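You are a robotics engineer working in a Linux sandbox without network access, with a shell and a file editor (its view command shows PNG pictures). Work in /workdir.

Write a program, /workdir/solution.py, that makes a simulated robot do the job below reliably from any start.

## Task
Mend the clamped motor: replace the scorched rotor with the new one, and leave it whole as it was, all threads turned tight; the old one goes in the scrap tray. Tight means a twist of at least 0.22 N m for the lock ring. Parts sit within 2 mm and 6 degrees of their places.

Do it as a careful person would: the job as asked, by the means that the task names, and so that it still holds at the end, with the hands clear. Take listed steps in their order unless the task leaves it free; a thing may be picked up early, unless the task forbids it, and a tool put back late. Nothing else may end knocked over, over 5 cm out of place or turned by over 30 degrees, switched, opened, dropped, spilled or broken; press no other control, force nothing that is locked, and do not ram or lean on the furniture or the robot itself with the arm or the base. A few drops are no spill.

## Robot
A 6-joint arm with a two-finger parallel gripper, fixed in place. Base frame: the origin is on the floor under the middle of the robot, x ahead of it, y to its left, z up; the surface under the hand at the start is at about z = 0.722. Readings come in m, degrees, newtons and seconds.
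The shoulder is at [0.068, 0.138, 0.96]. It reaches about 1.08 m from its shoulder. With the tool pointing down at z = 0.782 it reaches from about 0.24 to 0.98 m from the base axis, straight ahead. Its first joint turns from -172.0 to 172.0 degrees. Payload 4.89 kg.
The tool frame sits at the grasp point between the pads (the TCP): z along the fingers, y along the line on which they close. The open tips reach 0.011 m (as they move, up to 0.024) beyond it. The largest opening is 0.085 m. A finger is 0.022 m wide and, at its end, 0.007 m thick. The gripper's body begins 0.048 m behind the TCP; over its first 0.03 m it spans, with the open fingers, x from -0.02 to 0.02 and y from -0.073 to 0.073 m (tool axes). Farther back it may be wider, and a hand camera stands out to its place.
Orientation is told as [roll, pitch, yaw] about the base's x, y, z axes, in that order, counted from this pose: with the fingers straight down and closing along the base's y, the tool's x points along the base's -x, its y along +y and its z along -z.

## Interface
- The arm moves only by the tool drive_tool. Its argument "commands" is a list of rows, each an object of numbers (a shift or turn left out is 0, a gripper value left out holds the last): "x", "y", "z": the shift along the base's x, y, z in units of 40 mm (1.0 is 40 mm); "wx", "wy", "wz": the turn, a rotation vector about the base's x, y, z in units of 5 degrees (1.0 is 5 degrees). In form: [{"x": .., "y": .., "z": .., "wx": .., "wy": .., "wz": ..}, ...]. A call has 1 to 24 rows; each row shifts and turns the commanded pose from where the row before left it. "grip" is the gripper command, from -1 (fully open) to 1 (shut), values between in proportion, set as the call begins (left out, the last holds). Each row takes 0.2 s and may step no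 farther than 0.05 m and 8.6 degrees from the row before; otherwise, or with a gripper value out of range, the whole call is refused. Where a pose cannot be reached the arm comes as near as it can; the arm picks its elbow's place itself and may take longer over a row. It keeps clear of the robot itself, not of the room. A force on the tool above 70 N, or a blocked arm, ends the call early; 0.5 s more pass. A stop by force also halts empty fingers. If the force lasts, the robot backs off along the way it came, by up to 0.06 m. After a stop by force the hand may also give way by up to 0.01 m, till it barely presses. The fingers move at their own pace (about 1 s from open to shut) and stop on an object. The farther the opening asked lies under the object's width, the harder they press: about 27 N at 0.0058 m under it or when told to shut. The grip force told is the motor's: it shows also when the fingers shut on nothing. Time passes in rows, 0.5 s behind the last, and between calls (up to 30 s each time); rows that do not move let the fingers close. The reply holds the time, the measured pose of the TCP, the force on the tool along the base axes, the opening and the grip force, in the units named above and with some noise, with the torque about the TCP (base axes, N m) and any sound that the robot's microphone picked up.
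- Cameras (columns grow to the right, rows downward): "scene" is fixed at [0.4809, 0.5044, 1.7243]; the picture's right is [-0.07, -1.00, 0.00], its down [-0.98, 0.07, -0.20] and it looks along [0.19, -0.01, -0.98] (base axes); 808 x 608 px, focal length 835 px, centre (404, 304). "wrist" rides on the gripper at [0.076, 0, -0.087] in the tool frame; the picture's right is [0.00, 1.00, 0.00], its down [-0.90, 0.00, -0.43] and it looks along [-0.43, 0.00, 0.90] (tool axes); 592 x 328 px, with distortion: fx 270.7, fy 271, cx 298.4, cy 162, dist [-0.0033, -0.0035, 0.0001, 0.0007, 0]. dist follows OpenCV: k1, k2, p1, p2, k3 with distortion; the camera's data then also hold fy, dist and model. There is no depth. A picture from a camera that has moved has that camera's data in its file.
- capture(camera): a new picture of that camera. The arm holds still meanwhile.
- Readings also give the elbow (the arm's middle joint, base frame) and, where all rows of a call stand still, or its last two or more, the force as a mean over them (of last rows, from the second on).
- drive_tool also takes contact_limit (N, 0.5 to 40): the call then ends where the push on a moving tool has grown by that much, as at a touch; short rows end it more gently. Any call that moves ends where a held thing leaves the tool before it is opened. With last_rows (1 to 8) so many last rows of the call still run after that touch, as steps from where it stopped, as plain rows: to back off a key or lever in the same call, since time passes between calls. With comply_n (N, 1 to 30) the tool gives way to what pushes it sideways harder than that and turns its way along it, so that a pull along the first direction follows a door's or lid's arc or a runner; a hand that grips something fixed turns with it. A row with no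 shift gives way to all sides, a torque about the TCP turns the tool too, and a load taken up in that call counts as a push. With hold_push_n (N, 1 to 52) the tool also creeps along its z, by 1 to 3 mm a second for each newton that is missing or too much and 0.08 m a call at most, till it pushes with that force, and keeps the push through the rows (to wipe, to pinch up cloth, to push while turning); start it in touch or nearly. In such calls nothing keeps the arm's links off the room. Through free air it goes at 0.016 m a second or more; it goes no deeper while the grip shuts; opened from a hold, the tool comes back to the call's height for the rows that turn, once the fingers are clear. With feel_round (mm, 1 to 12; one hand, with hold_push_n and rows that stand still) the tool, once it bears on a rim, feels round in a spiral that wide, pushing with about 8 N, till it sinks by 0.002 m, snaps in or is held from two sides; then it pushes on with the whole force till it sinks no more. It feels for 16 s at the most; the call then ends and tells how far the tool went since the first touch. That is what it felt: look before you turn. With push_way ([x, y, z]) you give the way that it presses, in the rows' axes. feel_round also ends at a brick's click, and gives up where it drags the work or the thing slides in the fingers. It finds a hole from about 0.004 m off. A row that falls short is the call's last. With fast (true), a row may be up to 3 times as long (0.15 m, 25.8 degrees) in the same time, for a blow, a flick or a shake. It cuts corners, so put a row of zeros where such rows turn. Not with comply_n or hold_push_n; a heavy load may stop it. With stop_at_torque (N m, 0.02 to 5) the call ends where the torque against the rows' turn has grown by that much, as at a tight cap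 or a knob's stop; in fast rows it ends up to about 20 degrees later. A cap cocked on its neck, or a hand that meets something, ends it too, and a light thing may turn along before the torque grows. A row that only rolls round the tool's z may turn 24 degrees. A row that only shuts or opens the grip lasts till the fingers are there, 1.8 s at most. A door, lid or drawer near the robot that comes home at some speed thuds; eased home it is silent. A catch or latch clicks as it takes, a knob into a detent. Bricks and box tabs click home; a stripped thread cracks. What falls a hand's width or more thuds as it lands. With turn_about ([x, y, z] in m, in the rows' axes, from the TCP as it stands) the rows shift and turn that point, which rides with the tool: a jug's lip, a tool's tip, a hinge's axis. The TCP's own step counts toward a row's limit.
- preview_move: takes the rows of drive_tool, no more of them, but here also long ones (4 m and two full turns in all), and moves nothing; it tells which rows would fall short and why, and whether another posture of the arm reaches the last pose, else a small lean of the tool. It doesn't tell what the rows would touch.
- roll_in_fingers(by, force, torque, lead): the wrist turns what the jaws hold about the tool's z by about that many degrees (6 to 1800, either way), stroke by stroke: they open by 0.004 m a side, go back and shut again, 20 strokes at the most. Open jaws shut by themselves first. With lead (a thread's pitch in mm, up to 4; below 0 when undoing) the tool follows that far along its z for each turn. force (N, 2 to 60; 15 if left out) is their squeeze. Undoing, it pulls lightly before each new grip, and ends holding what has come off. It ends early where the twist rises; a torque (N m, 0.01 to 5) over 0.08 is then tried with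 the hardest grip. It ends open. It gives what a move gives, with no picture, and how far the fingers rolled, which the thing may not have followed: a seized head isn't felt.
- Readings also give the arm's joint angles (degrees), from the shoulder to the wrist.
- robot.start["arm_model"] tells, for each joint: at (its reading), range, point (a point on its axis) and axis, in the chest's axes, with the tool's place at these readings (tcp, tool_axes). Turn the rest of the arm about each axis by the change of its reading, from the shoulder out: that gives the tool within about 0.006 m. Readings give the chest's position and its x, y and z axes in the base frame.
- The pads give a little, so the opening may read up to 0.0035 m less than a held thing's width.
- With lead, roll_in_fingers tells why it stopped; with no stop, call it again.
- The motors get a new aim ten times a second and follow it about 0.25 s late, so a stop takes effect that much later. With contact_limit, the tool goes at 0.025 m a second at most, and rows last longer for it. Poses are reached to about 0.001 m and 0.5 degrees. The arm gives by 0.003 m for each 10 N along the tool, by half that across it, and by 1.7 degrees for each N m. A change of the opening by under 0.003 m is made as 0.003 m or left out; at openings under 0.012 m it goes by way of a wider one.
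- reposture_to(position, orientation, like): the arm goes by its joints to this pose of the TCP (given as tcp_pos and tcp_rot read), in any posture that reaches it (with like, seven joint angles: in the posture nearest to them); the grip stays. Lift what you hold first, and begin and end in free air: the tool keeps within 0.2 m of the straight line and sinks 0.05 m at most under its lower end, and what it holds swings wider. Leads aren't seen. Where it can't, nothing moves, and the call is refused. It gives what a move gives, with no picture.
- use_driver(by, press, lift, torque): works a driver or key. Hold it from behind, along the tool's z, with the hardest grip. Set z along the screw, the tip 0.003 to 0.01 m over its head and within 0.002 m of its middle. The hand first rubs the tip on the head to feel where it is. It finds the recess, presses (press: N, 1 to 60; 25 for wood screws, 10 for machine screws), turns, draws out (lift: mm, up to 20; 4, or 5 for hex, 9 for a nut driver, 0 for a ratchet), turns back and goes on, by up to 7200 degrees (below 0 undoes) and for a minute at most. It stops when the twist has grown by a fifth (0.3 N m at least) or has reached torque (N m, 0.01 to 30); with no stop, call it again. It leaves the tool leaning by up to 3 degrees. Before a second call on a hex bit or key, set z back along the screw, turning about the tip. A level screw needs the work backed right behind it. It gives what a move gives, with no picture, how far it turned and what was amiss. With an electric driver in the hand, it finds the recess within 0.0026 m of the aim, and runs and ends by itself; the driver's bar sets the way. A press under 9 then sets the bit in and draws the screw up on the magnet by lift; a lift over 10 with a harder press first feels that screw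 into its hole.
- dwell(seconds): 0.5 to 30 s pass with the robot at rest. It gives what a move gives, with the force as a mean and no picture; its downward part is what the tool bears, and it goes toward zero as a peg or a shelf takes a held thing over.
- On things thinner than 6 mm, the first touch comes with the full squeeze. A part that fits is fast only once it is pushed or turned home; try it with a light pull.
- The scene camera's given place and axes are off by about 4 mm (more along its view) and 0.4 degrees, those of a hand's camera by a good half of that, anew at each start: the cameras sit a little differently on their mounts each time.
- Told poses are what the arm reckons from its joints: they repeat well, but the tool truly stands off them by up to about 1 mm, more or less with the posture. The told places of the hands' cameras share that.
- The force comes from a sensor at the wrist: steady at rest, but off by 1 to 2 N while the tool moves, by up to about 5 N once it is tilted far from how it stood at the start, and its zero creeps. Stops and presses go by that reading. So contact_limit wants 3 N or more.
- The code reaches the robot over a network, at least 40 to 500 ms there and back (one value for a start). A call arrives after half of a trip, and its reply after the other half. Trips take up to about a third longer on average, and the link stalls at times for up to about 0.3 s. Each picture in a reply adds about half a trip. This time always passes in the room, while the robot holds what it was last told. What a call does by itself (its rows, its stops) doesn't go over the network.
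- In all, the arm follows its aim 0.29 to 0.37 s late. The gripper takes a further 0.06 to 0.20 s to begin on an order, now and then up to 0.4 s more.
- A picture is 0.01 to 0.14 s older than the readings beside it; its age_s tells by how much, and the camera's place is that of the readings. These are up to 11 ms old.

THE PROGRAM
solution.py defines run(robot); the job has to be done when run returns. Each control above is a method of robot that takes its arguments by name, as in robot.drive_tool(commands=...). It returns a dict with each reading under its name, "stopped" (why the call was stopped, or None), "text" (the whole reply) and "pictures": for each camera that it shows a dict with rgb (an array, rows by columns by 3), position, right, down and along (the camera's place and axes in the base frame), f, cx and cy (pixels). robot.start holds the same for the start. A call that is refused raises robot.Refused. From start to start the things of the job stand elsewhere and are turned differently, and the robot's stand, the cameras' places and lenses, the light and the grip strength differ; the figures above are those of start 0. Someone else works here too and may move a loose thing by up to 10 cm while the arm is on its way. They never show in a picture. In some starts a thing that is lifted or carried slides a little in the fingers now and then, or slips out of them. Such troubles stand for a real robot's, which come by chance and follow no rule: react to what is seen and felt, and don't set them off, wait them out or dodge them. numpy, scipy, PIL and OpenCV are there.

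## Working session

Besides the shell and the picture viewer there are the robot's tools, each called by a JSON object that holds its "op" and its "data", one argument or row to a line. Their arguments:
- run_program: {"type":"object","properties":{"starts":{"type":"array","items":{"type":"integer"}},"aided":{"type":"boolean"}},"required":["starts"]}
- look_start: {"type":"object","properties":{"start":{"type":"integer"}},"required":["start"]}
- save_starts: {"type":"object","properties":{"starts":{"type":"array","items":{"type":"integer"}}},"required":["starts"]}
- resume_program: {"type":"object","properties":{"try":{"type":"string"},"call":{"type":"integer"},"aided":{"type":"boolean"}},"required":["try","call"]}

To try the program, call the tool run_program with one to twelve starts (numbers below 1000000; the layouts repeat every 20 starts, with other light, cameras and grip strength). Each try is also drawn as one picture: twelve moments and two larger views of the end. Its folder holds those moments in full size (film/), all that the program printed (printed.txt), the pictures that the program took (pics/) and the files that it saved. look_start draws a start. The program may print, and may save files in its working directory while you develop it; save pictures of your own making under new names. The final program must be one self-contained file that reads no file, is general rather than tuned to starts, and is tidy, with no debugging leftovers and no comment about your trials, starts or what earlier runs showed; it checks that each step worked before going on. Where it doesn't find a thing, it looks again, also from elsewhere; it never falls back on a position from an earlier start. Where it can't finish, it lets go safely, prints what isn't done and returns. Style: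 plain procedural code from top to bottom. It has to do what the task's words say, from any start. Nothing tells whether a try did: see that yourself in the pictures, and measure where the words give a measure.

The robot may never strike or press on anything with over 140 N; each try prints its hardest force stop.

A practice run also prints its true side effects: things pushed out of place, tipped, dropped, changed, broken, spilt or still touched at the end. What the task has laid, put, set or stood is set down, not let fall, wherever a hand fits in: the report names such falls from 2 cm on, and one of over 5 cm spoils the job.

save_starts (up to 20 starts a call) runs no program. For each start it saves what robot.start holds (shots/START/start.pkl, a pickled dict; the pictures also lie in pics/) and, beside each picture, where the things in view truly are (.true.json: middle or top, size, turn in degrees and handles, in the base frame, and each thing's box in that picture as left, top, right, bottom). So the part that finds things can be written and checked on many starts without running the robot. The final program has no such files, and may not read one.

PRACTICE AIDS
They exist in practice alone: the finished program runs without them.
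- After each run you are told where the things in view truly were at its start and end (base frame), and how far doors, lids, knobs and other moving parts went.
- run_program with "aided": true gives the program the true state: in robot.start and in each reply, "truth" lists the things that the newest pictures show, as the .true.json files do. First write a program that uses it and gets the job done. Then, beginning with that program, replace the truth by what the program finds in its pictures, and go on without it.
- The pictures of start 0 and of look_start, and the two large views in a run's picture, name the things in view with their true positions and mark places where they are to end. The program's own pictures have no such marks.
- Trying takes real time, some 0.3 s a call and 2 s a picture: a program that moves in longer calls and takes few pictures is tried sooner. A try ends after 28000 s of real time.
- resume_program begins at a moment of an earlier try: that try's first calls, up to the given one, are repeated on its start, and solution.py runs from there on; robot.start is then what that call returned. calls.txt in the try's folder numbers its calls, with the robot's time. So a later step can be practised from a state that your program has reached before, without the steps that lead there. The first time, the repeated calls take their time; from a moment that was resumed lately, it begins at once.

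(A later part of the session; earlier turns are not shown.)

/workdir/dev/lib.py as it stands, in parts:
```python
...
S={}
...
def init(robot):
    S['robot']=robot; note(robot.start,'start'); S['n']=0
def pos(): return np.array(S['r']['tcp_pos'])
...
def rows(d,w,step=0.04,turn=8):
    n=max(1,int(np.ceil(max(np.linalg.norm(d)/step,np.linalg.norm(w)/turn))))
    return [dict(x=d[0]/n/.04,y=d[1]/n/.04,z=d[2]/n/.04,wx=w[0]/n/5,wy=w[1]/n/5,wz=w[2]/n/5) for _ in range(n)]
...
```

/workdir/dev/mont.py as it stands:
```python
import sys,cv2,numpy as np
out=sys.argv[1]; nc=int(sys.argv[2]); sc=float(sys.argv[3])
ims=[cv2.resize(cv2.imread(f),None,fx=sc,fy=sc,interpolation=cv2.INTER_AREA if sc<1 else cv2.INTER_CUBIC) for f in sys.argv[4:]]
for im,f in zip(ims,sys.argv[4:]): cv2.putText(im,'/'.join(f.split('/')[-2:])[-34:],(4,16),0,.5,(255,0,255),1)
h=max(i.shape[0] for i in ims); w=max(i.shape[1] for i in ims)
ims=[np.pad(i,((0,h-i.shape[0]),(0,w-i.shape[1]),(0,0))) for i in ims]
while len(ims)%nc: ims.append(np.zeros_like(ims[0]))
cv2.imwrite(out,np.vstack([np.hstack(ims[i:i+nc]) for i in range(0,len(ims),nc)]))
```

{"op": "resume_program", "data": {
  "try": "runs/006_start0",
  "call": 55,
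  "aided": true
}}

```text
start 0: the program ran to its end; ended at 225 s after 53 calls; force stops 0; side effects: mo old rotor is still touched; picture: runs/008_start0/film.png
truly, at the start (base frame, m): new rotor middle [0.765, 0.315, 0.778], turned -90.0 degrees; end bell middle [0.685, 0.45, 0.812], turned -90.0 degrees; lock ring middle [0.685, 0.45, 0.799], turned -90.0 degrees; scorched rotor middle [0.685, 0.45, 0.784], turned -90.0 degrees; scrap tray top [0.729, 0.626, 0.726], turned -105.0 degrees; small red bearing middle [0.63, 0.075, 0.726], turned -90.0 degrees; spur retainer middle [0.66, 0.133, 0.729], turned -90.0 degrees; small red bearing middle [0.63, 0.017, 0.726], turned -90.0 degrees; large blue bearing middle [0.69, 0.075, 0.726], turned -90.0 degrees; large blue bearing middle [0.69, 0.017, 0.726], turned -90.0 degrees; gearbox cover middle [0.77, 0.085, 0.737], turned -90.0 degrees
truly, at the end (base frame, m): new rotor middle [0.765, 0.315, 0.778], turned -90.0 degrees; rotor spacer middle [0.5, 0.41, 0.726], turned -90.0 degrees; sensor ring middle [0.561, 0.37, 0.726], turned -89.0 degrees; end bell middle [0.56, 0.45, 0.734], turned -90.0 degrees; lock ring middle [0.561, 0.55, 0.729], turned -90.0 degrees; scorched rotor middle [0.759, 0.51, 0.859], turned -90.0 degrees; scrap tray top [0.729, 0.626, 0.726], turned -105.0 degrees; scrap tray middle [0.729, 0.626, 0.734], turned -105.0 degrees; motor leaflet middle [0.965, 0.498, 0.855], turned -97.0 degrees
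=200.4 [0.5003, 0.41, 0.7603] [0.1, 0.0, 0.0] F [0.0, 0.1, -0.4] T [-0.04, 0.0, 0.02] gap 0.0139 21.7 stop None
down t=202.2 [0.5004, 0.41, 0.7477] [0.1, 0.0, 0.0] F [0.0, 0.2, 0.7] T [-0.04, 0.01, 0.04] gap 0.0139 21.0 stop stopped in row 5: the force on the tool changed by as much as was asked; the commanded pose now lies on the row's line, as far along as the tool got
      ["stopped in row 5: the force on the tool changed by as much as was asked; the commanded pose now lies on the row's line, as far along as the tool got"]
grip 0.0300 t=203.9 [0.5005, 0.4101, 0.7477] [0.1, 0.0, 0.0] F [0.0, 0.4, 0.3] T [-0.07, 0.01, 0.03] gap 0.0299 0.1 stop None
      ['mean force: [0.05, 0.32, 0.25]']
by t=204.9 [0.5005, 0.4102, 0.7676] [0.1, 0.0, 0.0] F [0.7, 0.1, -1.1] T [-0.02, 0.09, 0.0] gap 0.0299 0.0 stop None
go t=206.6 [0.5, 0.4097, 0.8801] [0.1, 0.0, 0.0] F [-0.5, -0.1, -0.7] T [-0.01, -0.09, 0.01] gap 0.0299 0.0 stop None
go t=208.4 [0.6855, 0.4504, 0.8803] [-0.2, 0.1, -0.1] F [-0.3, -0.4, -0.1] T [0.04, -0.07, 0.02] gap 0.0299 0.1 stop None
go t=209.3 [0.6841, 0.4498, 0.8499] [-0.2, -0.1, -0.1] F [0.3, -0.3, 0.1] T [0.02, 0.04, 0.01] gap 0.0299 0.0 stop None
go t=211.4 [0.6855, 0.4502, 0.8252] [0.3, -0.1, -0.1] F [0.3, -1.1, 0.4] T [0.15, 0.03, 0.02] gap 0.0299 0.0 stop None
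grip 0.0050 t=213.2 [0.6855, 0.4502, 0.8252] [0.3, -0.1, -0.1] F [0.2, -1.2, 0.7] T [0.19, 0.03, 0.02] gap 0.016 27.1 stop None
      ['mean force: [0.19, -1.1, 0.76]']
by t=215.2 [0.6853, 0.4501, 0.8356] [0.3, -0.1, -0.1] F [0.1, -0.6, -1.7] T [0.08, 0.02, 0.0] gap 0.016 26.9 stop None
by t=217.6 [0.6853, 0.45, 0.8654] [0.3, -0.1, -0.1] F [0.3, -0.3, -2.0] T [0.03, 0.04, 0.0] gap 0.016 27.2 stop None
by t=220.8 [0.6851, 0.4503, 0.9252] [0.3, -0.1, -0.1] F [0.1, -0.1, -2.2] T [0.01, 0.01, -0.01] gap 0.016 26.9 stop None
   T {'name': 'rotor spacer', 'centre': [0.5, 0.41, 0.726], 'size': [0.014, 0.014, 0.008], 'yaw': -90.0, 'tilt': 0, 'foot_top_z': [0.722, 0.73]}
   T {'name': 'sensor ring', 'centre': [0.561, 0.37, 0.726], 'size': [0.032, 0.032, 0.009], 'yaw': -89.0, 'tilt': 0, 'foot_top_z': [0.722, 0.731]}
   T {'name': 'scorched rotor', 'centre': [0.685, 0.45, 0.884], 'size': [0.02, 0.02, 0.104], 'yaw': -90.0, 'tilt': 0, 'foot_top_z': [0.832, 0.936]}
go t=223.1 [0.76, 0.5101, 0.9305] [-0.3, 0.0, 0.5] F [-0.3, -0.6, -1.7] T [0.06, -0.07, 0.01] gap 0.016 26.8 stop None
go t=224.4 [0.7602, 0.5094, 0.9003] [0.2, -0.1, -0.2] F [-0.1, -0.9, -1.3] T [0.1, 0.0, 0.01] gap 0.016 27.0 stop None
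```

```bash
cd /workdir/runs/008_start0; grep -E "^(grip|down|by|   T)" printed.txt | cut -c1-170; python3 /workdir/dev/mont.py /workdir/v.png 2 0.66 f2.png f4.png f8.png g1.png g2.png g5.png g7.png
```

```text
grip 0.0450 t=167.4 [0.6849, 0.4505, 0.8799] [-0.2, -0.1, 0.0] F [0.3, -0.4, 0.2] T [0.04, 0.02, 0.0] gap 0.0452 0.2 stop None
grip 0.0200 t=171.8 [0.6843, 0.4498, 0.8241] [-0.1, -0.1, 0.0] F [0.1, -0.3, 0.8] T [0.06, 0.0, 0.02] gap 0.0316 26.5 stop None
by t=174.8 [0.6849, 0.4501, 0.8746] [-0.1, -0.1, 0.0] F [1.0, -0.1, -0.7] T [0.01, 0.13, 0.0] gap 0.0316 27.1 stop None
   T {'name': 'rotor spacer', 'centre': [0.685, 0.45, 0.814], 'size': [0.014, 0.014, 0.008], 'yaw': -90.0, 'tilt': 0, 'foot_top_z': [0.81, 0.818]}
   T {'name': 'sensor ring', 'centre': [0.686, 0.45, 0.855], 'size': [0.032, 0.032, 0.009], 'yaw': -89.0, 'tilt': 0, 'foot_top_z': [0.851, 0.86]}
   T {'name': 'scorched rotor', 'centre': [0.685, 0.45, 0.784], 'size': [0.02, 0.02, 0.104], 'yaw': -90.0, 'tilt': 0, 'foot_top_z': [0.732, 0.836]}
down t=181.3 [0.5605, 0.37, 0.746] [0.3, 0.1, 0.0] F [-0.3, 0.2, 0.8] T [-0.04, -0.03, 0.03] gap 0.0316 27.5 stop stopped in row 6: the force on the tool changed by as mu
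grip 0.0450 t=183.0 [0.5605, 0.3701, 0.746] [0.3, 0.1, 0.0] F [-0.5, 0.2, 0.2] T [-0.03, -0.08, 0.02] gap 0.0456 0.1 stop None
by t=184.0 [0.5602, 0.37, 0.7761] [0.3, 0.1, 0.0] F [0.4, 0.0, -0.5] T [-0.02, 0.04, -0.01] gap 0.0456 0.2 stop None
grip 0.0260 t=188.7 [0.6851, 0.4499, 0.8799] [0.0, -0.2, 0.0] F [0.1, -0.5, -0.5] T [0.05, -0.01, 0.02] gap 0.0265 0.0 stop None
grip 0.0050 t=193.1 [0.6853, 0.4502, 0.8358] [-0.1, 0.0, 0.0] F [-0.6, 0.3, 0.5] T [-0.06, -0.1, 0.03] gap 0.0139 21.2 stop None
by t=195.8 [0.6852, 0.4499, 0.8759] [-0.1, 0.0, 0.0] F [0.4, 0.0, -0.5] T [-0.02, 0.05, 0.0] gap 0.0139 21.5 stop None
   T {'name': 'rotor spacer', 'centre': [0.685, 0.45, 0.854], 'size': [0.014, 0.014, 0.008], 'yaw': -90.0, 'tilt': 0, 'foot_top_z': [0.85, 0.858]}
   T {'name': 'sensor ring', 'centre': [0.561, 0.37, 0.726], 'size': [0.032, 0.032, 0.009], 'yaw': -89.0, 'tilt': 0, 'foot_top_z': [0.722, 0.731]}
   T {'name': 'scorched rotor', 'centre': [0.685, 0.45, 0.784], 'size': [0.02, 0.02, 0.104], 'yaw': -90.0, 'tilt': 0, 'foot_top_z': [0.732, 0.836]}
down t=202.2 [0.5004, 0.41, 0.7477] [0.1, 0.0, 0.0] F [0.0, 0.2, 0.7] T [-0.04, 0.01, 0.04] gap 0.0139 21.0 stop stopped in row 5: the force on the tool changed by as muc
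grip 0.0300 t=203.9 [0.5005, 0.4101, 0.7477] [0.1, 0.0, 0.0] F [0.0, 0.4, 0.3] T [-0.07, 0.01, 0.03] gap 0.0299 0.1 stop None
by t=204.9 [0.5005, 0.4102, 0.7676] [0.1, 0.0, 0.0] F [0.7, 0.1, -1.1] T [-0.02, 0.09, 0.0] gap 0.0299 0.0 stop None
grip 0.0050 t=213.2 [0.6855, 0.4502, 0.8252] [0.3, -0.1, -0.1] F [0.2, -1.2, 0.7] T [0.19, 0.03, 0.02] gap 0.016 27.1 stop None
by t=215.2 [0.6853, 0.4501, 0.8356] [0.3, -0.1, -0.1] F [0.1, -0.6, -1.7] T [0.08, 0.02, 0.0] gap 0.016 26.9 stop None
by t=217.6 [0.6853, 0.45, 0.8654] [0.3, -0.1, -0.1] F [0.3, -0.3, -2.0] T [0.03, 0.04, 0.0] gap 0.016 27.2 stop None
by t=220.8 [0.6851, 0.4503, 0.9252] [0.3, -0.1, -0.1] F [0.1, -0.1, -2.2] T [0.01, 0.01, -0.01] gap 0.016 26.9 stop None
   T {'name': 'rotor spacer', 'centre': [0.5, 0.41, 0.726], 'size': [0.014, 0.014, 0.008], 'yaw': -90.0, 'tilt': 0, 'foot_top_z': [0.722, 0.73]}
   T {'name': 'sensor ring', 'centre': [0.561, 0.37, 0.726], 'size': [0.032, 0.032, 0.009], 'yaw': -89.0, 'tilt': 0, 'foot_top_z': [0.722, 0.731]}
   T {'name': 'scorched rotor', 'centre': [0.685, 0.45, 0.884], 'size': [0.02, 0.02, 0.104], 'yaw': -90.0, 'tilt': 0, 'foot_top_z': [0.832, 0.936]}
```

View /workdir/v.png

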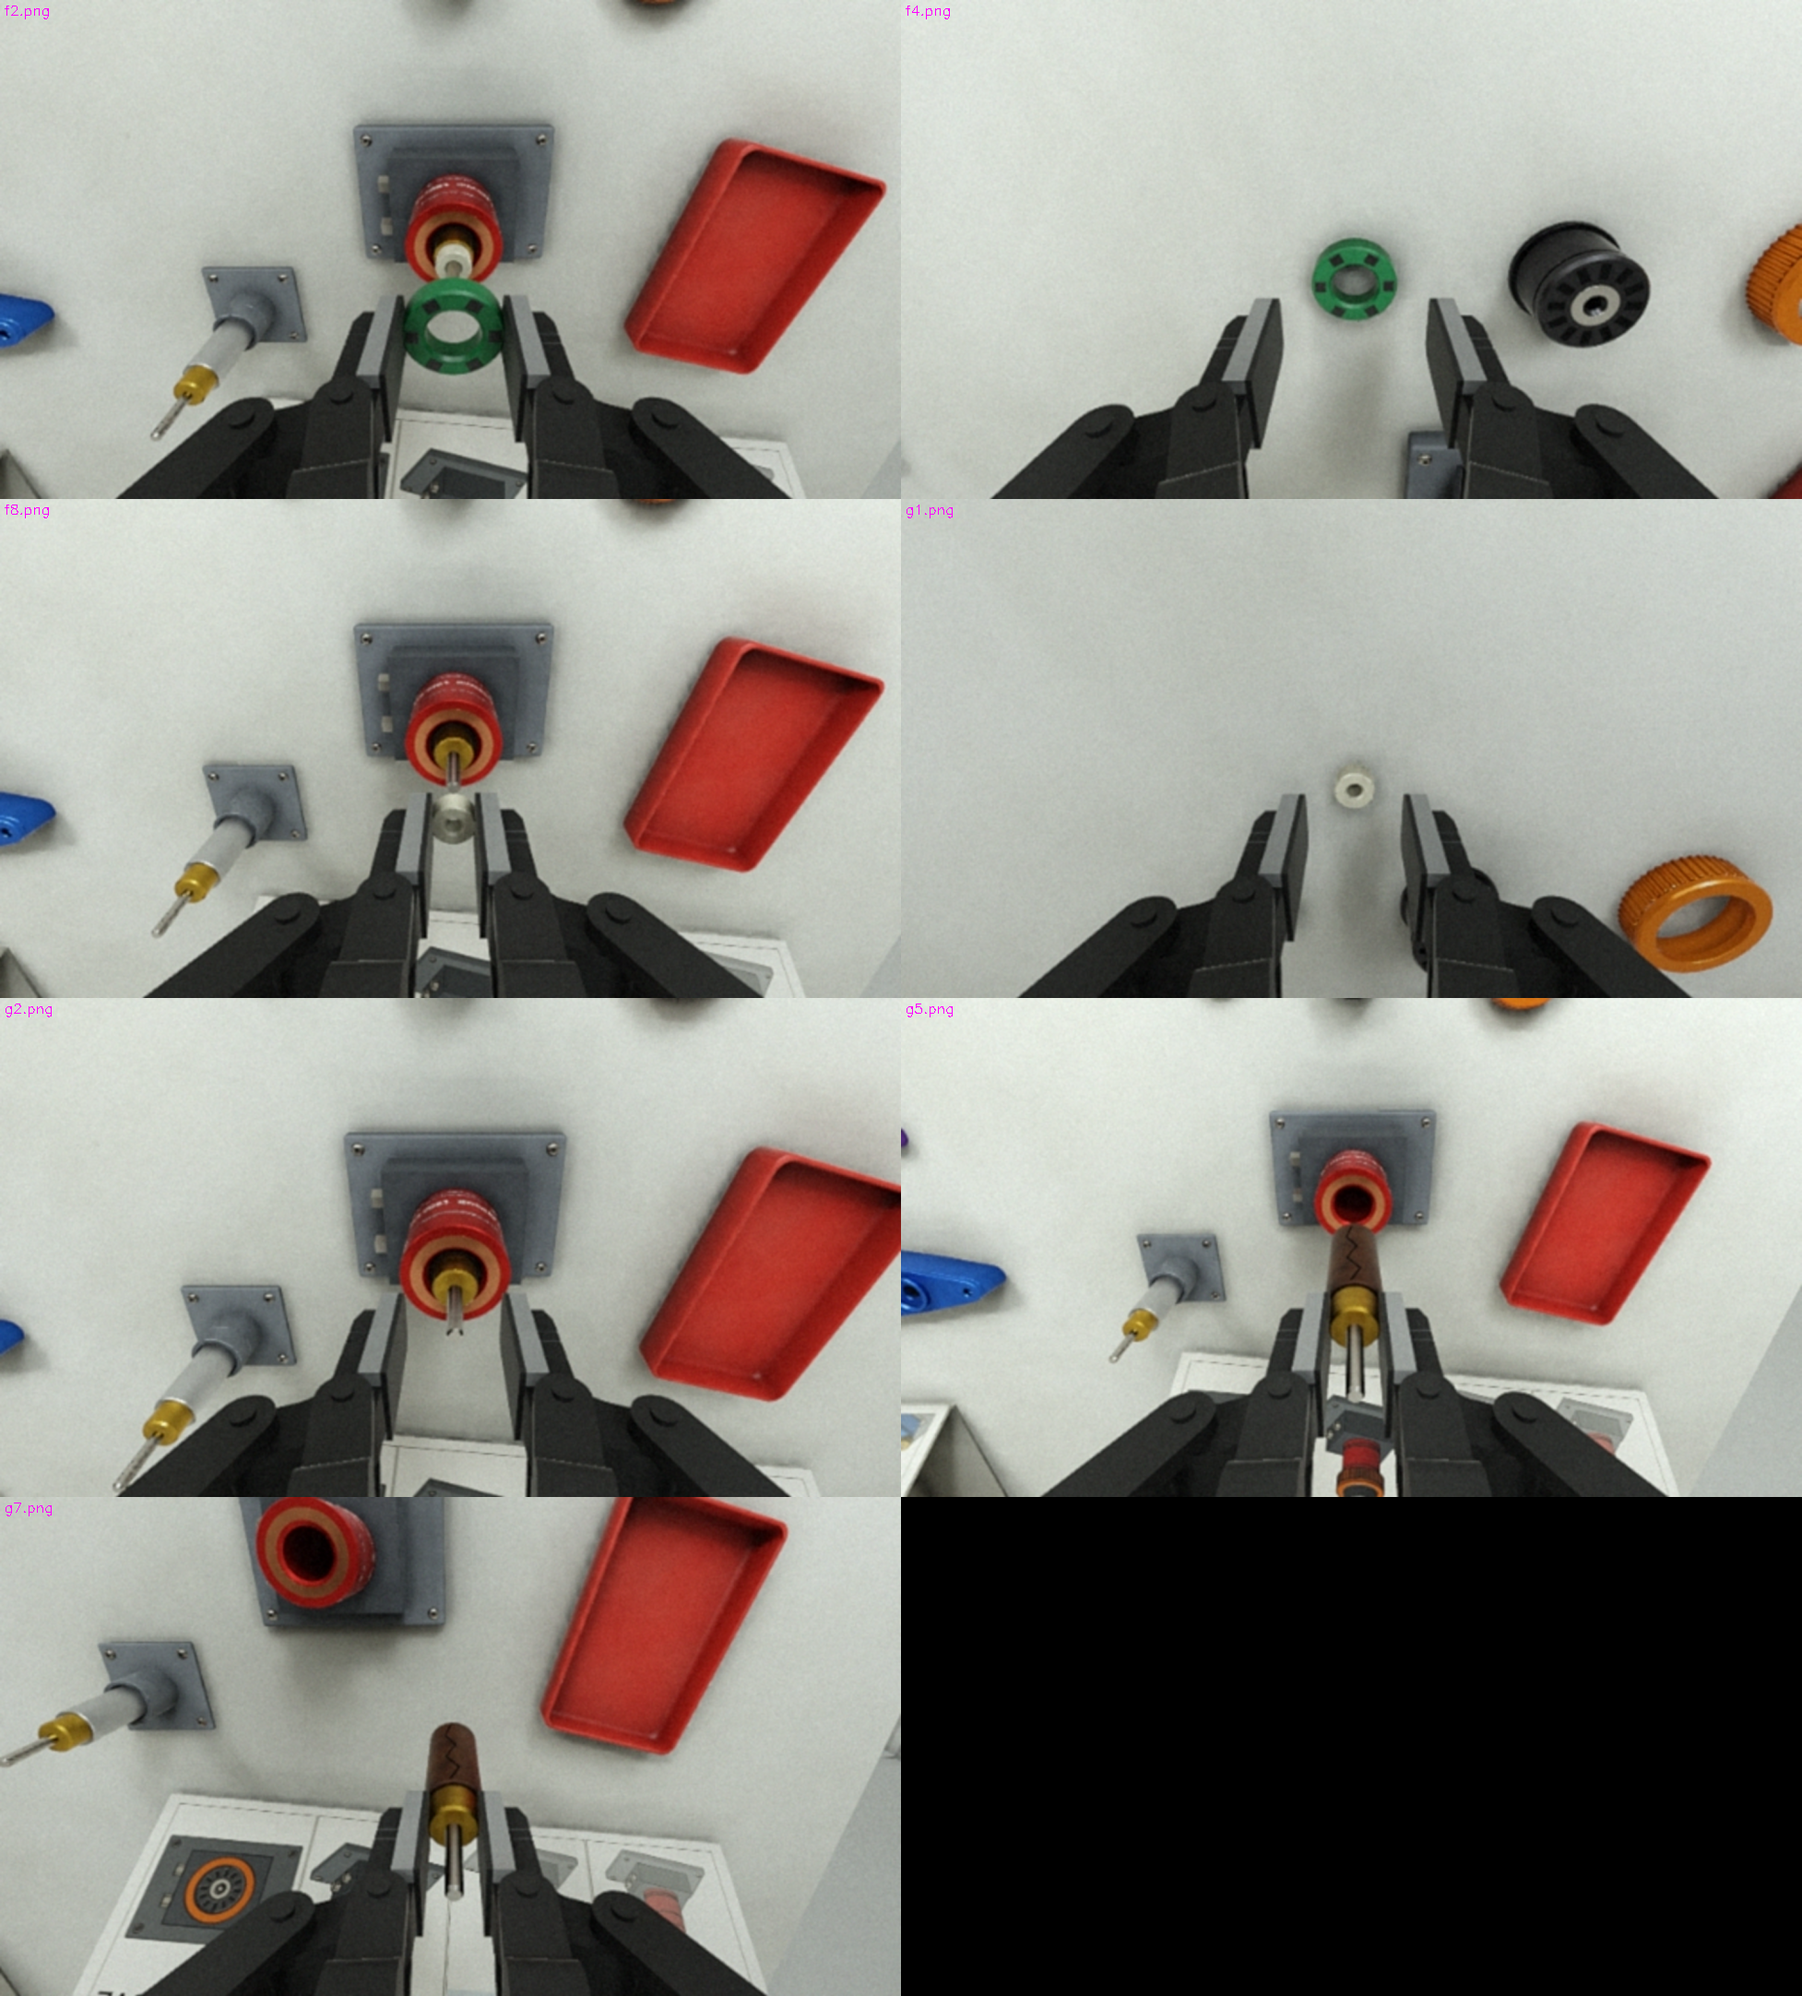

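```bash
cd /workdir; cat > dev/e7.py <<'E'
def run(robot):
    init(robot)
    c=pos()
    rng=np.random.default_rng(0)
    def mv(p,step=.04,extra=0):
        nonlocal c
        rs=rows(np.array(p)-c,np.zeros(3),step)+[{}]*extra
        r=robot.drive_tool(commands=rs); c=np.array(p,float); S['r']=r
        print('d',np.round(1e3*(pos()-c),1),r['tcp_rot'],r['wrist_force'],'pics',list(r.get('pictures',{})))
    for i in range(6):
        mv([.5+.1*rng.random(),.3+.2*rng.random(),.9])
        mv([.685,.45,.9])
        mv([.685,.45,.9])
        mv([.685,.45,.87],.005)
        mv([.685,.45,.9],.01)
    print('small')
    for i in range(8): mv(c+[.0002,0,0])
    for i in range(8): mv(c-[.0002,0,0])
    for i in range(8): mv(c+[0,.0002,0])
    for i in range(8): mv(c-[0,.0002,0])
E
cat dev/lib.py dev/e7.py > solution.py
```

```text
(no output)
```

{"op": "run_program", "data": {
  "starts": [0],
  "aided": true
}}

```text
start 0: the program ran to its end; ended at 82 s after 62 calls; force stops 0; side effects: none; picture: runs/009_start0/film.png
truly, at the start (base frame, m): new rotor middle [0.765, 0.315, 0.778], turned -90.0 degrees; end bell middle [0.685, 0.45, 0.812], turned -90.0 degrees; lock ring middle [0.685, 0.45, 0.799], turned -90.0 degrees; scorched rotor middle [0.685, 0.45, 0.784], turned -90.0 degrees; scrap tray top [0.729, 0.626, 0.726], turned -105.0 degrees; small red bearing middle [0.63, 0.075, 0.726], turned -90.0 degrees; spur retainer middle [0.66, 0.133, 0.729], turned -90.0 degrees; small red bearing middle [0.63, 0.017, 0.726], turned -90.0 degrees; large blue bearing middle [0.69, 0.075, 0.726], turned -90.0 degrees; large blue bearing middle [0.69, 0.017, 0.726], turned -90.0 degrees; gearbox cover middle [0.77, 0.085, 0.737],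 turned -90.0 degrees
truly, at the end (base frame, m): new rotor middle [0.765, 0.315, 0.778], turned -90.0 degrees; end bell middle [0.685, 0.45, 0.812], turned -90.0 degrees; lock ring middle [0.685, 0.45, 0.799], turned -90.0 degrees; scorched rotor middle [0.685, 0.45, 0.784], turned -90.0 degrees; scrap tray top [0.729, 0.626, 0.726], turned -105.0 degrees; scrap tray middle [0.729, 0.626, 0.734], turned -105.0 degrees; motor leaflet middle [0.965, 0.498, 0.855], turned -97.0 degrees; gearbox cover middle [0.77, 0.085, 0.737], turned -90.0 degrees
1 -0.8 -0.3] [0.0, 0.1, 0.0] [-0.2, 0.6, -0.5] pics []
d [-0.3 -0.6 -0.2] [0.0, 0.0, 0.0] [-0.1, 0.7, -0.3] pics []
d [-0.2 -0.4 -0.5] [-0.1, 0.0, 0.0] [0.0, 0.2, 0.2] pics []
d [-0.6 -0.7 -0.8] [0.0, 0.0, 0.0] [-0.2, 0.3, -0.6] pics []
d [-0.4 -1.  -0.8] [0.1, -0.1, 0.0] [-0.2, -0.3, 0.1] pics []
d [-0.5  0.1 -0.2] [-0.1, 0.1, 0.0] [-0.3, -0.1, -0.2] pics []
d [-0.5 -0.2 -0.2] [0.0, 0.0, 0.0] [-0.1, -0.1, -0.4] pics []
d [ 0.1 -0.3 -0.8] [-0.1, 0.0, 0.0] [0.4, -0.5, 0.5] pics []
d [-0.3 -0.6 -0.8] [0.0, 0.0, 0.0] [0.1, -0.1, -0.6] pics []
small
d [-0.5 -0.6 -0.9] [0.0, 0.0, 0.0] [0.0, -0.1, -0.7] pics []
d [-0.7 -0.6 -0.8] [0.0, 0.0, 0.0] [0.1, -0.2, -0.6] pics []
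d [ 0.3 -0.7 -0.9] [-0.1, 0.0, 0.0] [0.2, 0.4, 0.0] pics []
d [ 0.1 -0.6 -0.7] [0.0, 0.0, 0.0] [-0.1, 0.8, 0.1] pics []
d [-0.1 -0.6 -0.8] [0.0, 0.0, 0.0] [0.1, 0.5, 0.3] pics []
d [-0.3 -0.7 -0.8] [0.0, 0.0, 0.0] [0.1, 0.6, 0.1] pics []
d [-0.5 -0.6 -0.8] [0.0, 0.0, 0.0] [0.0, 0.4, 0.0] pics []
d [ 0.4 -0.8 -0.9] [-0.1, 0.0, 0.0] [-0.6, 0.2, 0.2] pics []
d [ 0.6 -0.8 -0.7] [0.0, 0.0, 0.0] [-0.7, 0.3, 0.2] pics []
d [-0.5 -0.7 -0.7] [0.0, 0.0, 0.0] [-0.5, -0.1, 0.4] pics []
d [-0.2 -0.7 -0.9] [0.0, 0.0, 0.0] [-0.5, -0.1, 0.5] pics []
d [ 0.  -0.7 -0.8] [0.0, 0.0, 0.0] [-0.4, 0.0, 0.7] pics []
d [ 0.2 -0.7 -0.9] [0.0, 0.0, 0.0] [-0.8, -0.1, 0.5] pics []
d [ 0.4 -0.7 -0.9] [0.0, 0.0, 0.0] [-0.8, 0.1, 0.5] pics []
d [-0.4 -0.4 -0.6] [0.0, 0.0, 0.0] [-0.4, -0.5, -0.2] pics []
d [-0.2 -0.4 -0.8] [0.0, 0.0, 0.0] [-0.3, -0.4, -0.2] pics []
d [-0.1 -0.7 -0.7] [0.0, 0.0, 0.0] [-0.3, -0.5, -0.2] pics []
d [ 0.   0.  -0.7] [-0.1, 0.0, 0.0] [0.2, -0.6, -0.3] pics []
d [ 0.  -0.1 -0.6] [0.0, 0.0, 0.0] [0.2, -0.7, -0.3] pics []
d [ 0.  -0.3 -0.7] [0.0, 0.0, 0.0] [0.2, -0.5, -0.3] pics []
d [ 0.  -0.5 -0.6] [0.0, 0.0, 0.0] [0.1, -0.5, -0.4] pics []
d [ 0.  -0.7 -0.6] [0.0, 0.0, 0.0] [0.0, -0.6, -0.1] pics []
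d [-0.1  0.2 -0.9] [-0.1, 0.0, 0.0] [-0.1, -0.6, -0.2] pics []
d [ 0.   0.  -0.7] [0.0, 0.0, 0.0] [-0.1, -0.7, -0.2] pics []
d [ 0.   0.2 -0.8] [0.0, 0.0, 0.0] [0.0, -0.7, -0.2] pics []
d [ 0.   0.4 -0.8] [0.0, 0.0, 0.0] [-0.1, -0.7, -0.2] pics []
d [-0.2 -0.5 -0.7] [0.0, 0.0, 0.0] [0.5, -0.6, -0.2] pics []
d [-0.2 -0.3 -0.8] [0.0, 0.0, 0.0] [0.6, -0.6, -0.3] pics []
d [-0.2 -0.1 -0.7] [0.0, 0.0, 0.0] [0.7, -0.8, -0.4] pics []
d [-0.2  0.1 -0.7] [0.0, 0.0, 0.0] [0.6, -0.7, -0.2] pics []
d [-0.2  0.3 -0.7] [0.0, 0.0, 0.0] [0.6, -0.6, 0.1] pics []
d [-0.1 -0.5 -0.6] [0.0, 0.0, 0.0] [0.1, -0.5, -0.4] pics []
```

```bash
cd /workdir; cut -c1-70 runs/009_start0/printed.txt; grep -n "" runs/008_start0/calls.txt | tail -14
```

```text
start t=0.0 [0.5501, 0.1057, 1.0373] [0.0, 0.0, 0.0] F [0.0, 0.0, 0.0]
d [-0.3  0.   0. ] [-0.1, 0.1, 0.0] [-0.4, -0.2, 0.3] pics []
d [ 0.1 -0.4 -0.1] [-0.2, 0.2, 0.0] [-0.5, 0.1, -0.4] pics []
d [ 0.2 -0.4  0. ] [0.0, 0.0, 0.0] [0.0, 0.3, -0.6] pics []
d [ 0.  -0.1  0. ] [0.0, 0.0, 0.0] [-0.7, 0.4, 0.1] pics []
d [-0.3 -0.1 -0.3] [0.0, 0.0, 0.0] [-0.7, 0.0, -0.5] pics []
d [-0.8 -0.3 -0.2] [0.0, 0.0, 0.0] [0.9, 0.5, -0.8] pics []
d [ 0.1  0.1 -0.9] [-0.2, 0.2, 0.0] [-0.9, 0.5, -0.6] pics []
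d [ 0.  -0.3 -0.5] [0.0, 0.0, 0.0] [-0.7, 0.5, -0.3] pics []
d [-0.1 -0.6 -0.5] [0.0, 0.0, 0.0] [-0.2, 0.0, 0.7] pics []
d [-0.3 -0.4 -0.8] [0.0, 0.0, 0.0] [0.1, -0.7, -0.6] pics []
d [-0.7 -0.2 -0.9] [-0.1, -0.1, 0.0] [0.4, -0.1, -0.7] pics []
d [-0.1 -0.8 -0.4] [0.0, 0.1, 0.0] [-0.6, -0.3, -0.7] pics []
d [-0.1 -0.7 -0.5] [0.0, 0.0, 0.0] [-0.6, -0.1, -0.7] pics []
d [-0.1 -0.6 -0.4] [0.0, 0.0, 0.0] [-0.6, 0.7, 1.0] pics []
d [-0.4 -0.8 -0.3] [0.0, 0.0, 0.0] [-0.2, 0.3, -0.9] pics []
d [ 0.  -0.4 -0.5] [0.0, -0.1, 0.0] [0.0, -0.8, -0.6] pics []
d [-0.2 -0.9 -0.3] [-0.1, 0.2, 0.0] [-0.3, 0.0, -0.4] pics []
d [-0.5 -0.9 -0.1] [0.0, 0.0, 0.0] [-0.3, 0.1, -0.6] pics []
d [ 0.2  0.1 -0.2] [0.0, 0.0, 0.0] [-0.1, -0.1, 0.9] pics []
d [ 0.   0.2 -0.5] [0.0, 0.0, 0.0] [-0.7, -0.1, -0.3] pics []
d [-0.5 -0.1 -1. ] [-0.1, -0.1, 0.0] [0.3, 0.2, 0.0] pics []
d [-0.1 -0.8 -0.3] [0.0, 0.1, 0.0] [-0.2, 0.6, -0.5] pics []
d [-0.3 -0.6 -0.2] [0.0, 0.0, 0.0] [-0.1, 0.7, -0.3] pics []
d [-0.2 -0.4 -0.5] [-0.1, 0.0, 0.0] [0.0, 0.2, 0.2] pics []
d [-0.6 -0.7 -0.8] [0.0, 0.0, 0.0] [-0.2, 0.3, -0.6] pics []
d [-0.4 -1.  -0.8] [0.1, -0.1, 0.0] [-0.2, -0.3, 0.1] pics []
d [-0.5  0.1 -0.2] [-0.1, 0.1, 0.0] [-0.3, -0.1, -0.2] pics []
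d [-0.5 -0.2 -0.2] [0.0, 0.0, 0.0] [-0.1, -0.1, -0.4] pics []
d [ 0.1 -0.3 -0.8] [-0.1, 0.0, 0.0] [0.4, -0.5, 0.5] pics []
d [-0.3 -0.6 -0.8] [0.0, 0.0, 0.0] [0.1, -0.1, -0.6] pics []
small
d [-0.5 -0.6 -0.9] [0.0, 0.0, 0.0] [0.0, -0.1, -0.7] pics []
d [-0.7 -0.6 -0.8] [0.0, 0.0, 0.0] [0.1, -0.2, -0.6] pics []
d [ 0.3 -0.7 -0.9] [-0.1, 0.0, 0.0] [0.2, 0.4, 0.0] pics []
d [ 0.1 -0.6 -0.7] [0.0, 0.0, 0.0] [-0.1, 0.8, 0.1] pics []
d [-0.1 -0.6 -0.8] [0.0, 0.0, 0.0] [0.1, 0.5, 0.3] pics []
d [-0.3 -0.7 -0.8] [0.0, 0.0, 0.0] [0.1, 0.6, 0.1] pics []
d [-0.5 -0.6 -0.8] [0.0, 0.0, 0.0] [0.0, 0.4, 0.0] pics []
d [ 0.4 -0.8 -0.9] [-0.1, 0.0, 0.0] [-0.6, 0.2, 0.2] pics []
d [ 0.6 -0.8 -0.7] [0.0, 0.0, 0.0] [-0.7, 0.3, 0.2] pics []
d [-0.5 -0.7 -0.7] [0.0, 0.0, 0.0] [-0.5, -0.1, 0.4] pics []
d [-0.2 -0.7 -0.9] [0.0, 0.0, 0.0] [-0.5, -0.1, 0.5] pics []
d [ 0.  -0.7 -0.8] [0.0, 0.0, 0.0] [-0.4, 0.0, 0.7] pics []
d [ 0.2 -0.7 -0.9] [0.0, 0.0, 0.0] [-0.8, -0.1, 0.5] pics []
d [ 0.4 -0.7 -0.9] [0.0, 0.0, 0.0] [-0.8, 0.1, 0.5] pics []
d [-0.4 -0.4 -0.6] [0.0, 0.0, 0.0] [-0.4, -0.5, -0.2] pics []
d [-0.2 -0.4 -0.8] [0.0, 0.0, 0.0] [-0.3, -0.4, -0.2] pics []
d [-0.1 -0.7 -0.7] [0.0, 0.0, 0.0] [-0.3, -0.5, -0.2] pics []
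d [ 0.   0.  -0.7] [-0.1, 0.0, 0.0] [0.2, -0.6, -0.3] pics []
d [ 0.  -0.1 -0.6] [0.0, 0.0, 0.0] [0.2, -0.7, -0.3] pics []
d [ 0.  -0.3 -0.7] [0.0, 0.0, 0.0] [0.2, -0.5, -0.3] pics []
d [ 0.  -0.5 -0.6] [0.0, 0.0, 0.0] [0.1, -0.5, -0.4] pics []
d [ 0.  -0.7 -0.6] [0.0, 0.0, 0.0] [0.0, -0.6, -0.1] pics []
d [-0.1  0.2 -0.9] [-0.1, 0.0, 0.0] [-0.1, -0.6, -0.2] pics []
d [ 0.   0.  -0.7] [0.0, 0.0, 0.0] [-0.1, -0.7, -0.2] pics []
d [ 0.   0.2 -0.8] [0.0, 0.0, 0.0] [0.0, -0.7, -0.2] pics []
d [ 0.   0.4 -0.8] [0.0, 0.0, 0.0] [-0.1, -0.7, -0.2] pics []
d [-0.2 -0.5 -0.7] [0.0, 0.0, 0.0] [0.5, -0.6, -0.2] pics []
d [-0.2 -0.3 -0.8] [0.0, 0.0, 0.0] [0.6, -0.6, -0.3] pics []
d [-0.2 -0.1 -0.7] [0.0, 0.0, 0.0] [0.7, -0.8, -0.4] pics []
d [-0.2  0.1 -0.7] [0.0, 0.0, 0.0] [0.6, -0.7, -0.2] pics []
d [-0.2  0.3 -0.7] [0.0, 0.0, 0.0] [0.6, -0.6, 0.1] pics []
d [-0.1 -0.5 -0.6] [0.0, 0.0, 0.0] [0.1, -0.5, -0.4] pics []
95:95 211.4 s drive_tool
96:96 211.6 s capture
97:97 213.2 s drive_tool
98:98 213.3 s capture
99:99 215.2 s drive_tool
100:100 217.6 s drive_tool
101:101 220.8 s drive_tool
102:102 221.0 s capture
103:103 221.4 s capture
104:104 223.1 s drive_tool
105:105 223.2 s capture
106:106 224.4 s drive_tool
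107:107 224.6 s capture
108:108 225.0 s capture
```

```bash
cd /workdir; cat > dev/lib2.py <<'E'
import numpy as np, cv2, pickle
from scipy.spatial.transform import Rotation as Rot
S={}
def note(r,tag=''):
    S['r']=r
    ex=[l[:60] for l in r['text'].split('\n') if not l.startswith(('time_s','tcp_','wrist_force','ft_torque','finger_','joint','elbow','chest','mean force'))]
    print(tag,'t=%.1f'%r['time_s'],r['tcp_pos'],r['tcp_rot'],'F',r.get('mean force',r['wrist_force']),'T',r['ft_torque'],'gap',r['finger_gap'],r['finger_force'],'j7',r['joint angles'][6],ex or '')
    return r
def pos(): return np.array(S['r']['tcp_pos'])
def rot(): return Rot.from_euler('xyz',S['r']['tcp_rot'],degrees=True)
def orient(yaw,lean): return Rot.from_rotvec([lean[1],-lean[0],0],degrees=True)*Rot.from_euler('z',yaw,degrees=True)
def sync():
    S['p']=pos(); z=rot().apply([0,0,-1]); h=np.hypot(z[0],z[1])
    S['lean']=z[:2]/max(h,1e-9)*np.degrees(np.arctan2(h,-z[2]))
    y=(orient(0,S['lean']).inv()*rot()).as_rotvec(degrees=True)[2]
    j=S['r']['joint angles']; ref=j[0]-j[6]
    S['yaw']=ref+(y-ref+180)%360-180
def init(robot):
    S['robot']=robot
    note(robot.start if 'tcp_pos' in robot.start else robot.dwell(seconds=.5),'start'); sync()
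def go(p,yaw=0,lean=(0,0),step=.04,tag='go',still=0,**kw):
    p=np.array(p,float); lean=np.array(lean,float)
    n=max(1,int(np.ceil(max(np.linalg.norm(p-S['p'])/step,np.hypot(yaw-S['yaw'],np.linalg.norm(lean-S['lean']))/7.5))))
    rs=[]; d=(p-S['p'])/n/.04
    for i in range(n):
        a,b=[orient(S['yaw']+(yaw-S['yaw'])*t,S['lean']+(lean-S['lean'])*t) for t in (i/n,(i+1)/n)]
        w=(b*a.inv()).as_rotvec(degrees=True)/5
        rs.append(dict(x=d[0],y=d[1],z=d[2],wx=w[0],wy=w[1],wz=w[2]))
    rs+=[{}]*still
    p0=S['p']; S.update(p=p,yaw=yaw,lean=lean)
    while rs:
        r=note(S['robot'].drive_tool(commands=rs[:24],**kw),tag); rs=rs[24:]
        if r['stopped']:
            u=(p-p0)/max(1e-9,np.linalg.norm(p-p0)); S['p']=p0+u*((pos()-p0)@u); break
    return r
def by(d,step=.04,tag='by',**kw): return go(S['p']+d,S['yaw'],S['lean'],step,tag,**kw)
def down(d,lim=4,step=.004,tag='down',**kw): return by((0,0,-d),max(step,d/23.9),tag,contact_limit=lim,**kw)
def trim(xy,tol=.00025):
    for i in range(6):
        e=np.array(xy)-pos()[:2]
        if np.linalg.norm(e)<tol: break
        by((*(e*.8),0),tag='trim')
def grip(gap,n=1):
    return note(S['robot'].drive_tool(commands=[{}]*n,grip=float(np.clip(1-2*gap/0.085,-1,1))),'grip %.4f'%gap)
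def snap(name,cam='wrist'):
    r={**S['r'],**S['robot'].capture(camera=cam)}; S['r']=r
    pickle.dump(r,open(name+'.pkl','wb'))
    cv2.imwrite(name+'.png',r['pictures'][cam]['rgb'][...,::-1])
    return r
def roll(**kw):
    r=note(S['robot'].roll_in_fingers(**kw),'roll %s'%kw); sync(); return r
def dwell(s=0.5): return note(S['robot'].dwell(seconds=s),'dwell')
def pt(*names):
    for t in S['r'].get('truth',[]):
        if any(n in t['name'] for n in names): print('   T',t['name'],t.get('centre'),t.get('yaw'),t.get('tilt'),t.get('foot_top_z'))
E
cat > dev/e8.py <<'E'
def run(robot):
    init(robot)
    M=np.array([.685,.45]); N=np.array([.765,.315])
    go([*M,.88]); L=(45,0)
    # lower corner of the finger end: 24 along z, 11 along x
    off=np.array([-(.024-.011)*.7071,0,(.024+.011)*.7071])
    P=np.array([*M,.8015])+off
    go(P+[0,0,.05],0,L); snap('h0'); go(P,0,L,step=.005,contact_limit=5); snap('h1'); grip(.005); snap('h2')
    by((0,0,.10),step=.008); snap('h3'); snap('h3s','scene'); pt('scorch')
    u=np.array([np.cos(np.radians(-15)),np.sin(np.radians(-15))]); T=np.array([.729,.626])
    Q=T-u*(.0175+.02475)
    go([*Q,.90],165,45*u); snap('h4'); snap('h4s','scene'); pt('scorch')
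    go([*Q,.78],165,45*u); snap('h5'); snap('h5s','scene'); pt('scorch')
    down(.05); snap('h6'); pt('scorch','tray'); grip(.03); snap('h7'); pt('scorch','tray')
    by((0,0,.05),step=.01); snap('h8'); pt('scorch','tray')
    go([*Q,.90],165,45*u); go([*N,.93]); go([*N,.86]); snap('i0'); trim(N); go([*N,.8195],step=.005); snap('i1'); grip(.005); snap('i2')
    by((0,0,.04),step=.004); by((0,0,.07),step=.01); snap('i3'); pt('new')
    go([*M,.93]); go([*M,.90]); trim(M); snap('i4'); snap('i4s','scene'); pt('new')
    down(.09); snap('i5'); pt('new'); grip(.03); by((0,0,.04)); snap('i6'); pt('new')
E
cat dev/lib2.py dev/e8.py > solution.py
```

```text
(no output)
```

{"op": "resume_program", "data": {
  "try": "runs/008_start0",
  "call": 93,
  "aided": true
}}

```text
start 0: the program ran to its end; ended at 277 s after 51 calls; force stops 0; side effects: none; picture: runs/010_start0/film.png
truly, at the start (base frame, m): new rotor middle [0.765, 0.315, 0.778], turned -90.0 degrees; end bell middle [0.685, 0.45, 0.812], turned -90.0 degrees; lock ring middle [0.685, 0.45, 0.799], turned -90.0 degrees; scorched rotor middle [0.685, 0.45, 0.784], turned -90.0 degrees; scrap tray top [0.729, 0.626, 0.726], turned -105.0 degrees; small red bearing middle [0.63, 0.075, 0.726], turned -90.0 degrees; spur retainer middle [0.66, 0.133, 0.729], turned -90.0 degrees; small red bearing middle [0.63, 0.017, 0.726], turned -90.0 degrees; large blue bearing middle [0.69, 0.075, 0.726], turned -90.0 degrees; large blue bearing middle [0.69, 0.017, 0.726], turned -90.0 degrees; gearbox cover middle [0.77, 0.085, 0.737], turned -90.0 degrees
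truly, at the end (base frame, m): new rotor middle [0.685, 0.45, 0.784], turned -90.0 degrees; rotor spacer middle [0.5, 0.41, 0.726], turned -90.0 degrees; sensor ring middle [0.561, 0.37, 0.726], turned -89.0 degrees; end bell middle [0.56, 0.45, 0.734], turned -90.0 degrees; lock ring middle [0.561, 0.55, 0.729], turned -90.0 degrees; scorched rotor middle [0.734, 0.633, 0.736], turned 77.0 degrees; scrap tray top [0.729, 0.626, 0.726], turned -105.0 degrees; scrap tray middle [0.729, 0.626, 0.734], turned -105.0 degrees; motor leaflet middle [0.965, 0.498, 0.855], turned -97.0 degrees; gearbox cover middle [0.77, 0.085, 0.737], turned -90.0 degrees
T [0.05, 0.02, 0.01] gap 0.0299 0.1 j7 13.8 
trim t=246.3 [0.7647, 0.3153, 0.8592] [0.0, 0.0, 0.2] F [-0.5, -0.3, -0.6] T [0.02, -0.08, 0.01] gap 0.0299 0.1 j7 13.9 
trim t=247.3 [0.7647, 0.3152, 0.8592] [0.0, 0.0, 0.2] F [-0.7, -0.5, -0.4] T [0.05, -0.1, 0.01] gap 0.0299 0.0 j7 13.9 
trim t=248.3 [0.7647, 0.3152, 0.8592] [0.1, 0.0, 0.2] F [-0.8, -0.4, -0.5] T [0.04, -0.11, 0.01] gap 0.0299 0.1 j7 13.9 
trim t=249.3 [0.7647, 0.3142, 0.8594] [0.1, 0.0, 0.2] F [-0.3, -0.2, -0.9] T [0.0, -0.05, 0.03] gap 0.0299 0.1 j7 13.8 
trim t=250.3 [0.7656, 0.3153, 0.8594] [0.0, 0.0, 0.2] F [-0.1, 0.0, -0.5] T [-0.03, -0.02, 0.01] gap 0.0299 0.1 j7 13.9 
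trim t=251.3 [0.7648, 0.3155, 0.8593] [0.1, 0.0, 0.2] F [-0.1, -0.1, -0.6] T [0.0, -0.02, 0.01] gap 0.0299 0.0 j7 13.9 
go t=253.9 [0.763, 0.3155, 0.8193] [0.0, 0.0, 0.2] F [-0.7, 0.6, -0.1] T [-0.11, -0.11, 0.01] gap 0.0299 0.2 j7 13.9 
grip 0.0050 t=255.6 [0.763, 0.3154, 0.8194] [0.1, 0.0, 0.2] F [-0.8, 0.45, 0.04] T [-0.09, -0.11, 0.02] gap 0.016 26.4 j7 13.9 
by t=258.9 [0.7628, 0.3154, 0.8587] [0.1, 0.0, 0.2] F [0.6, -1.0, -1.6] T [0.13, 0.08, 0.01] gap 0.016 26.8 j7 13.9 
by t=261.1 [0.763, 0.315, 0.9285] [0.0, 0.0, 0.2] F [1.5, 0.1, -2.1] T [-0.02, 0.21, 0.0] gap 0.016 26.5 j7 13.9 
   T new rotor [0.765, 0.315, 0.888] -90.0 0 [0.836, 0.94]
go t=263.8 [0.6839, 0.4494, 0.929] [0.0, 0.0, 0.2] F [0.0, -0.2, -1.1] T [0.01, 0.01, 0.0] gap 0.016 26.8 j7 25.5 
go t=265.6 [0.6831, 0.4504, 0.8989] [0.0, 0.0, 0.2] F [0.2, 0.0, -1.2] T [-0.01, 0.01, 0.02] gap 0.016 26.9 j7 25.6 
trim t=266.6 [0.6842, 0.4504, 0.899] [0.0, 0.0, 0.2] F [0.3, 0.2, -1.2] T [-0.04, 0.05, 0.02] gap 0.016 26.7 j7 25.6 
trim t=267.6 [0.6852, 0.4495, 0.8996] [0.0, 0.0, 0.2] F [0.0, -0.1, -2.1] T [0.0, 0.01, 0.02] gap 0.016 27.3 j7 25.5 
trim t=268.6 [0.685, 0.4502, 0.8987] [0.0, 0.0, 0.2] F [-0.1, -0.6, -1.5] T [0.06, -0.01, 0.01] gap 0.016 26.9 j7 25.5 
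   T new rotor [0.687, 0.45, 0.858] -90.0 0 [0.806, 0.91]
down t=273.8 [0.6843, 0.4501, 0.8298] [0.0, 0.0, 0.2] F [-1.0, 0.4, -1.9] T [-0.04, -0.05, 0.01] gap 0.016 27.2 j7 25.5 ['stopped in row 20: the force on the tool changed by as much ']
   T new rotor [0.686, 0.45, 0.789] -90.0 1 [0.737, 0.841]
grip 0.0300 t=275.5 [0.6852, 0.45, 0.8297] [0.0, 0.0, 0.2] F [-0.55, 0.02, -0.81] T [-0.03, -0.05, 0.01] gap 0.0299 0.1 j7 25.5 
by t=276.7 [0.6851, 0.4501, 0.8701] [0.1, -0.1, 0.2] F [0.1, -0.2, -0.4] T [0.01, 0.02, 0.01] gap 0.0299 0.0 j7 25.5 
   T new rotor [0.685, 0.45, 0.784] -90.0 0 [0.732, 0.836]
```

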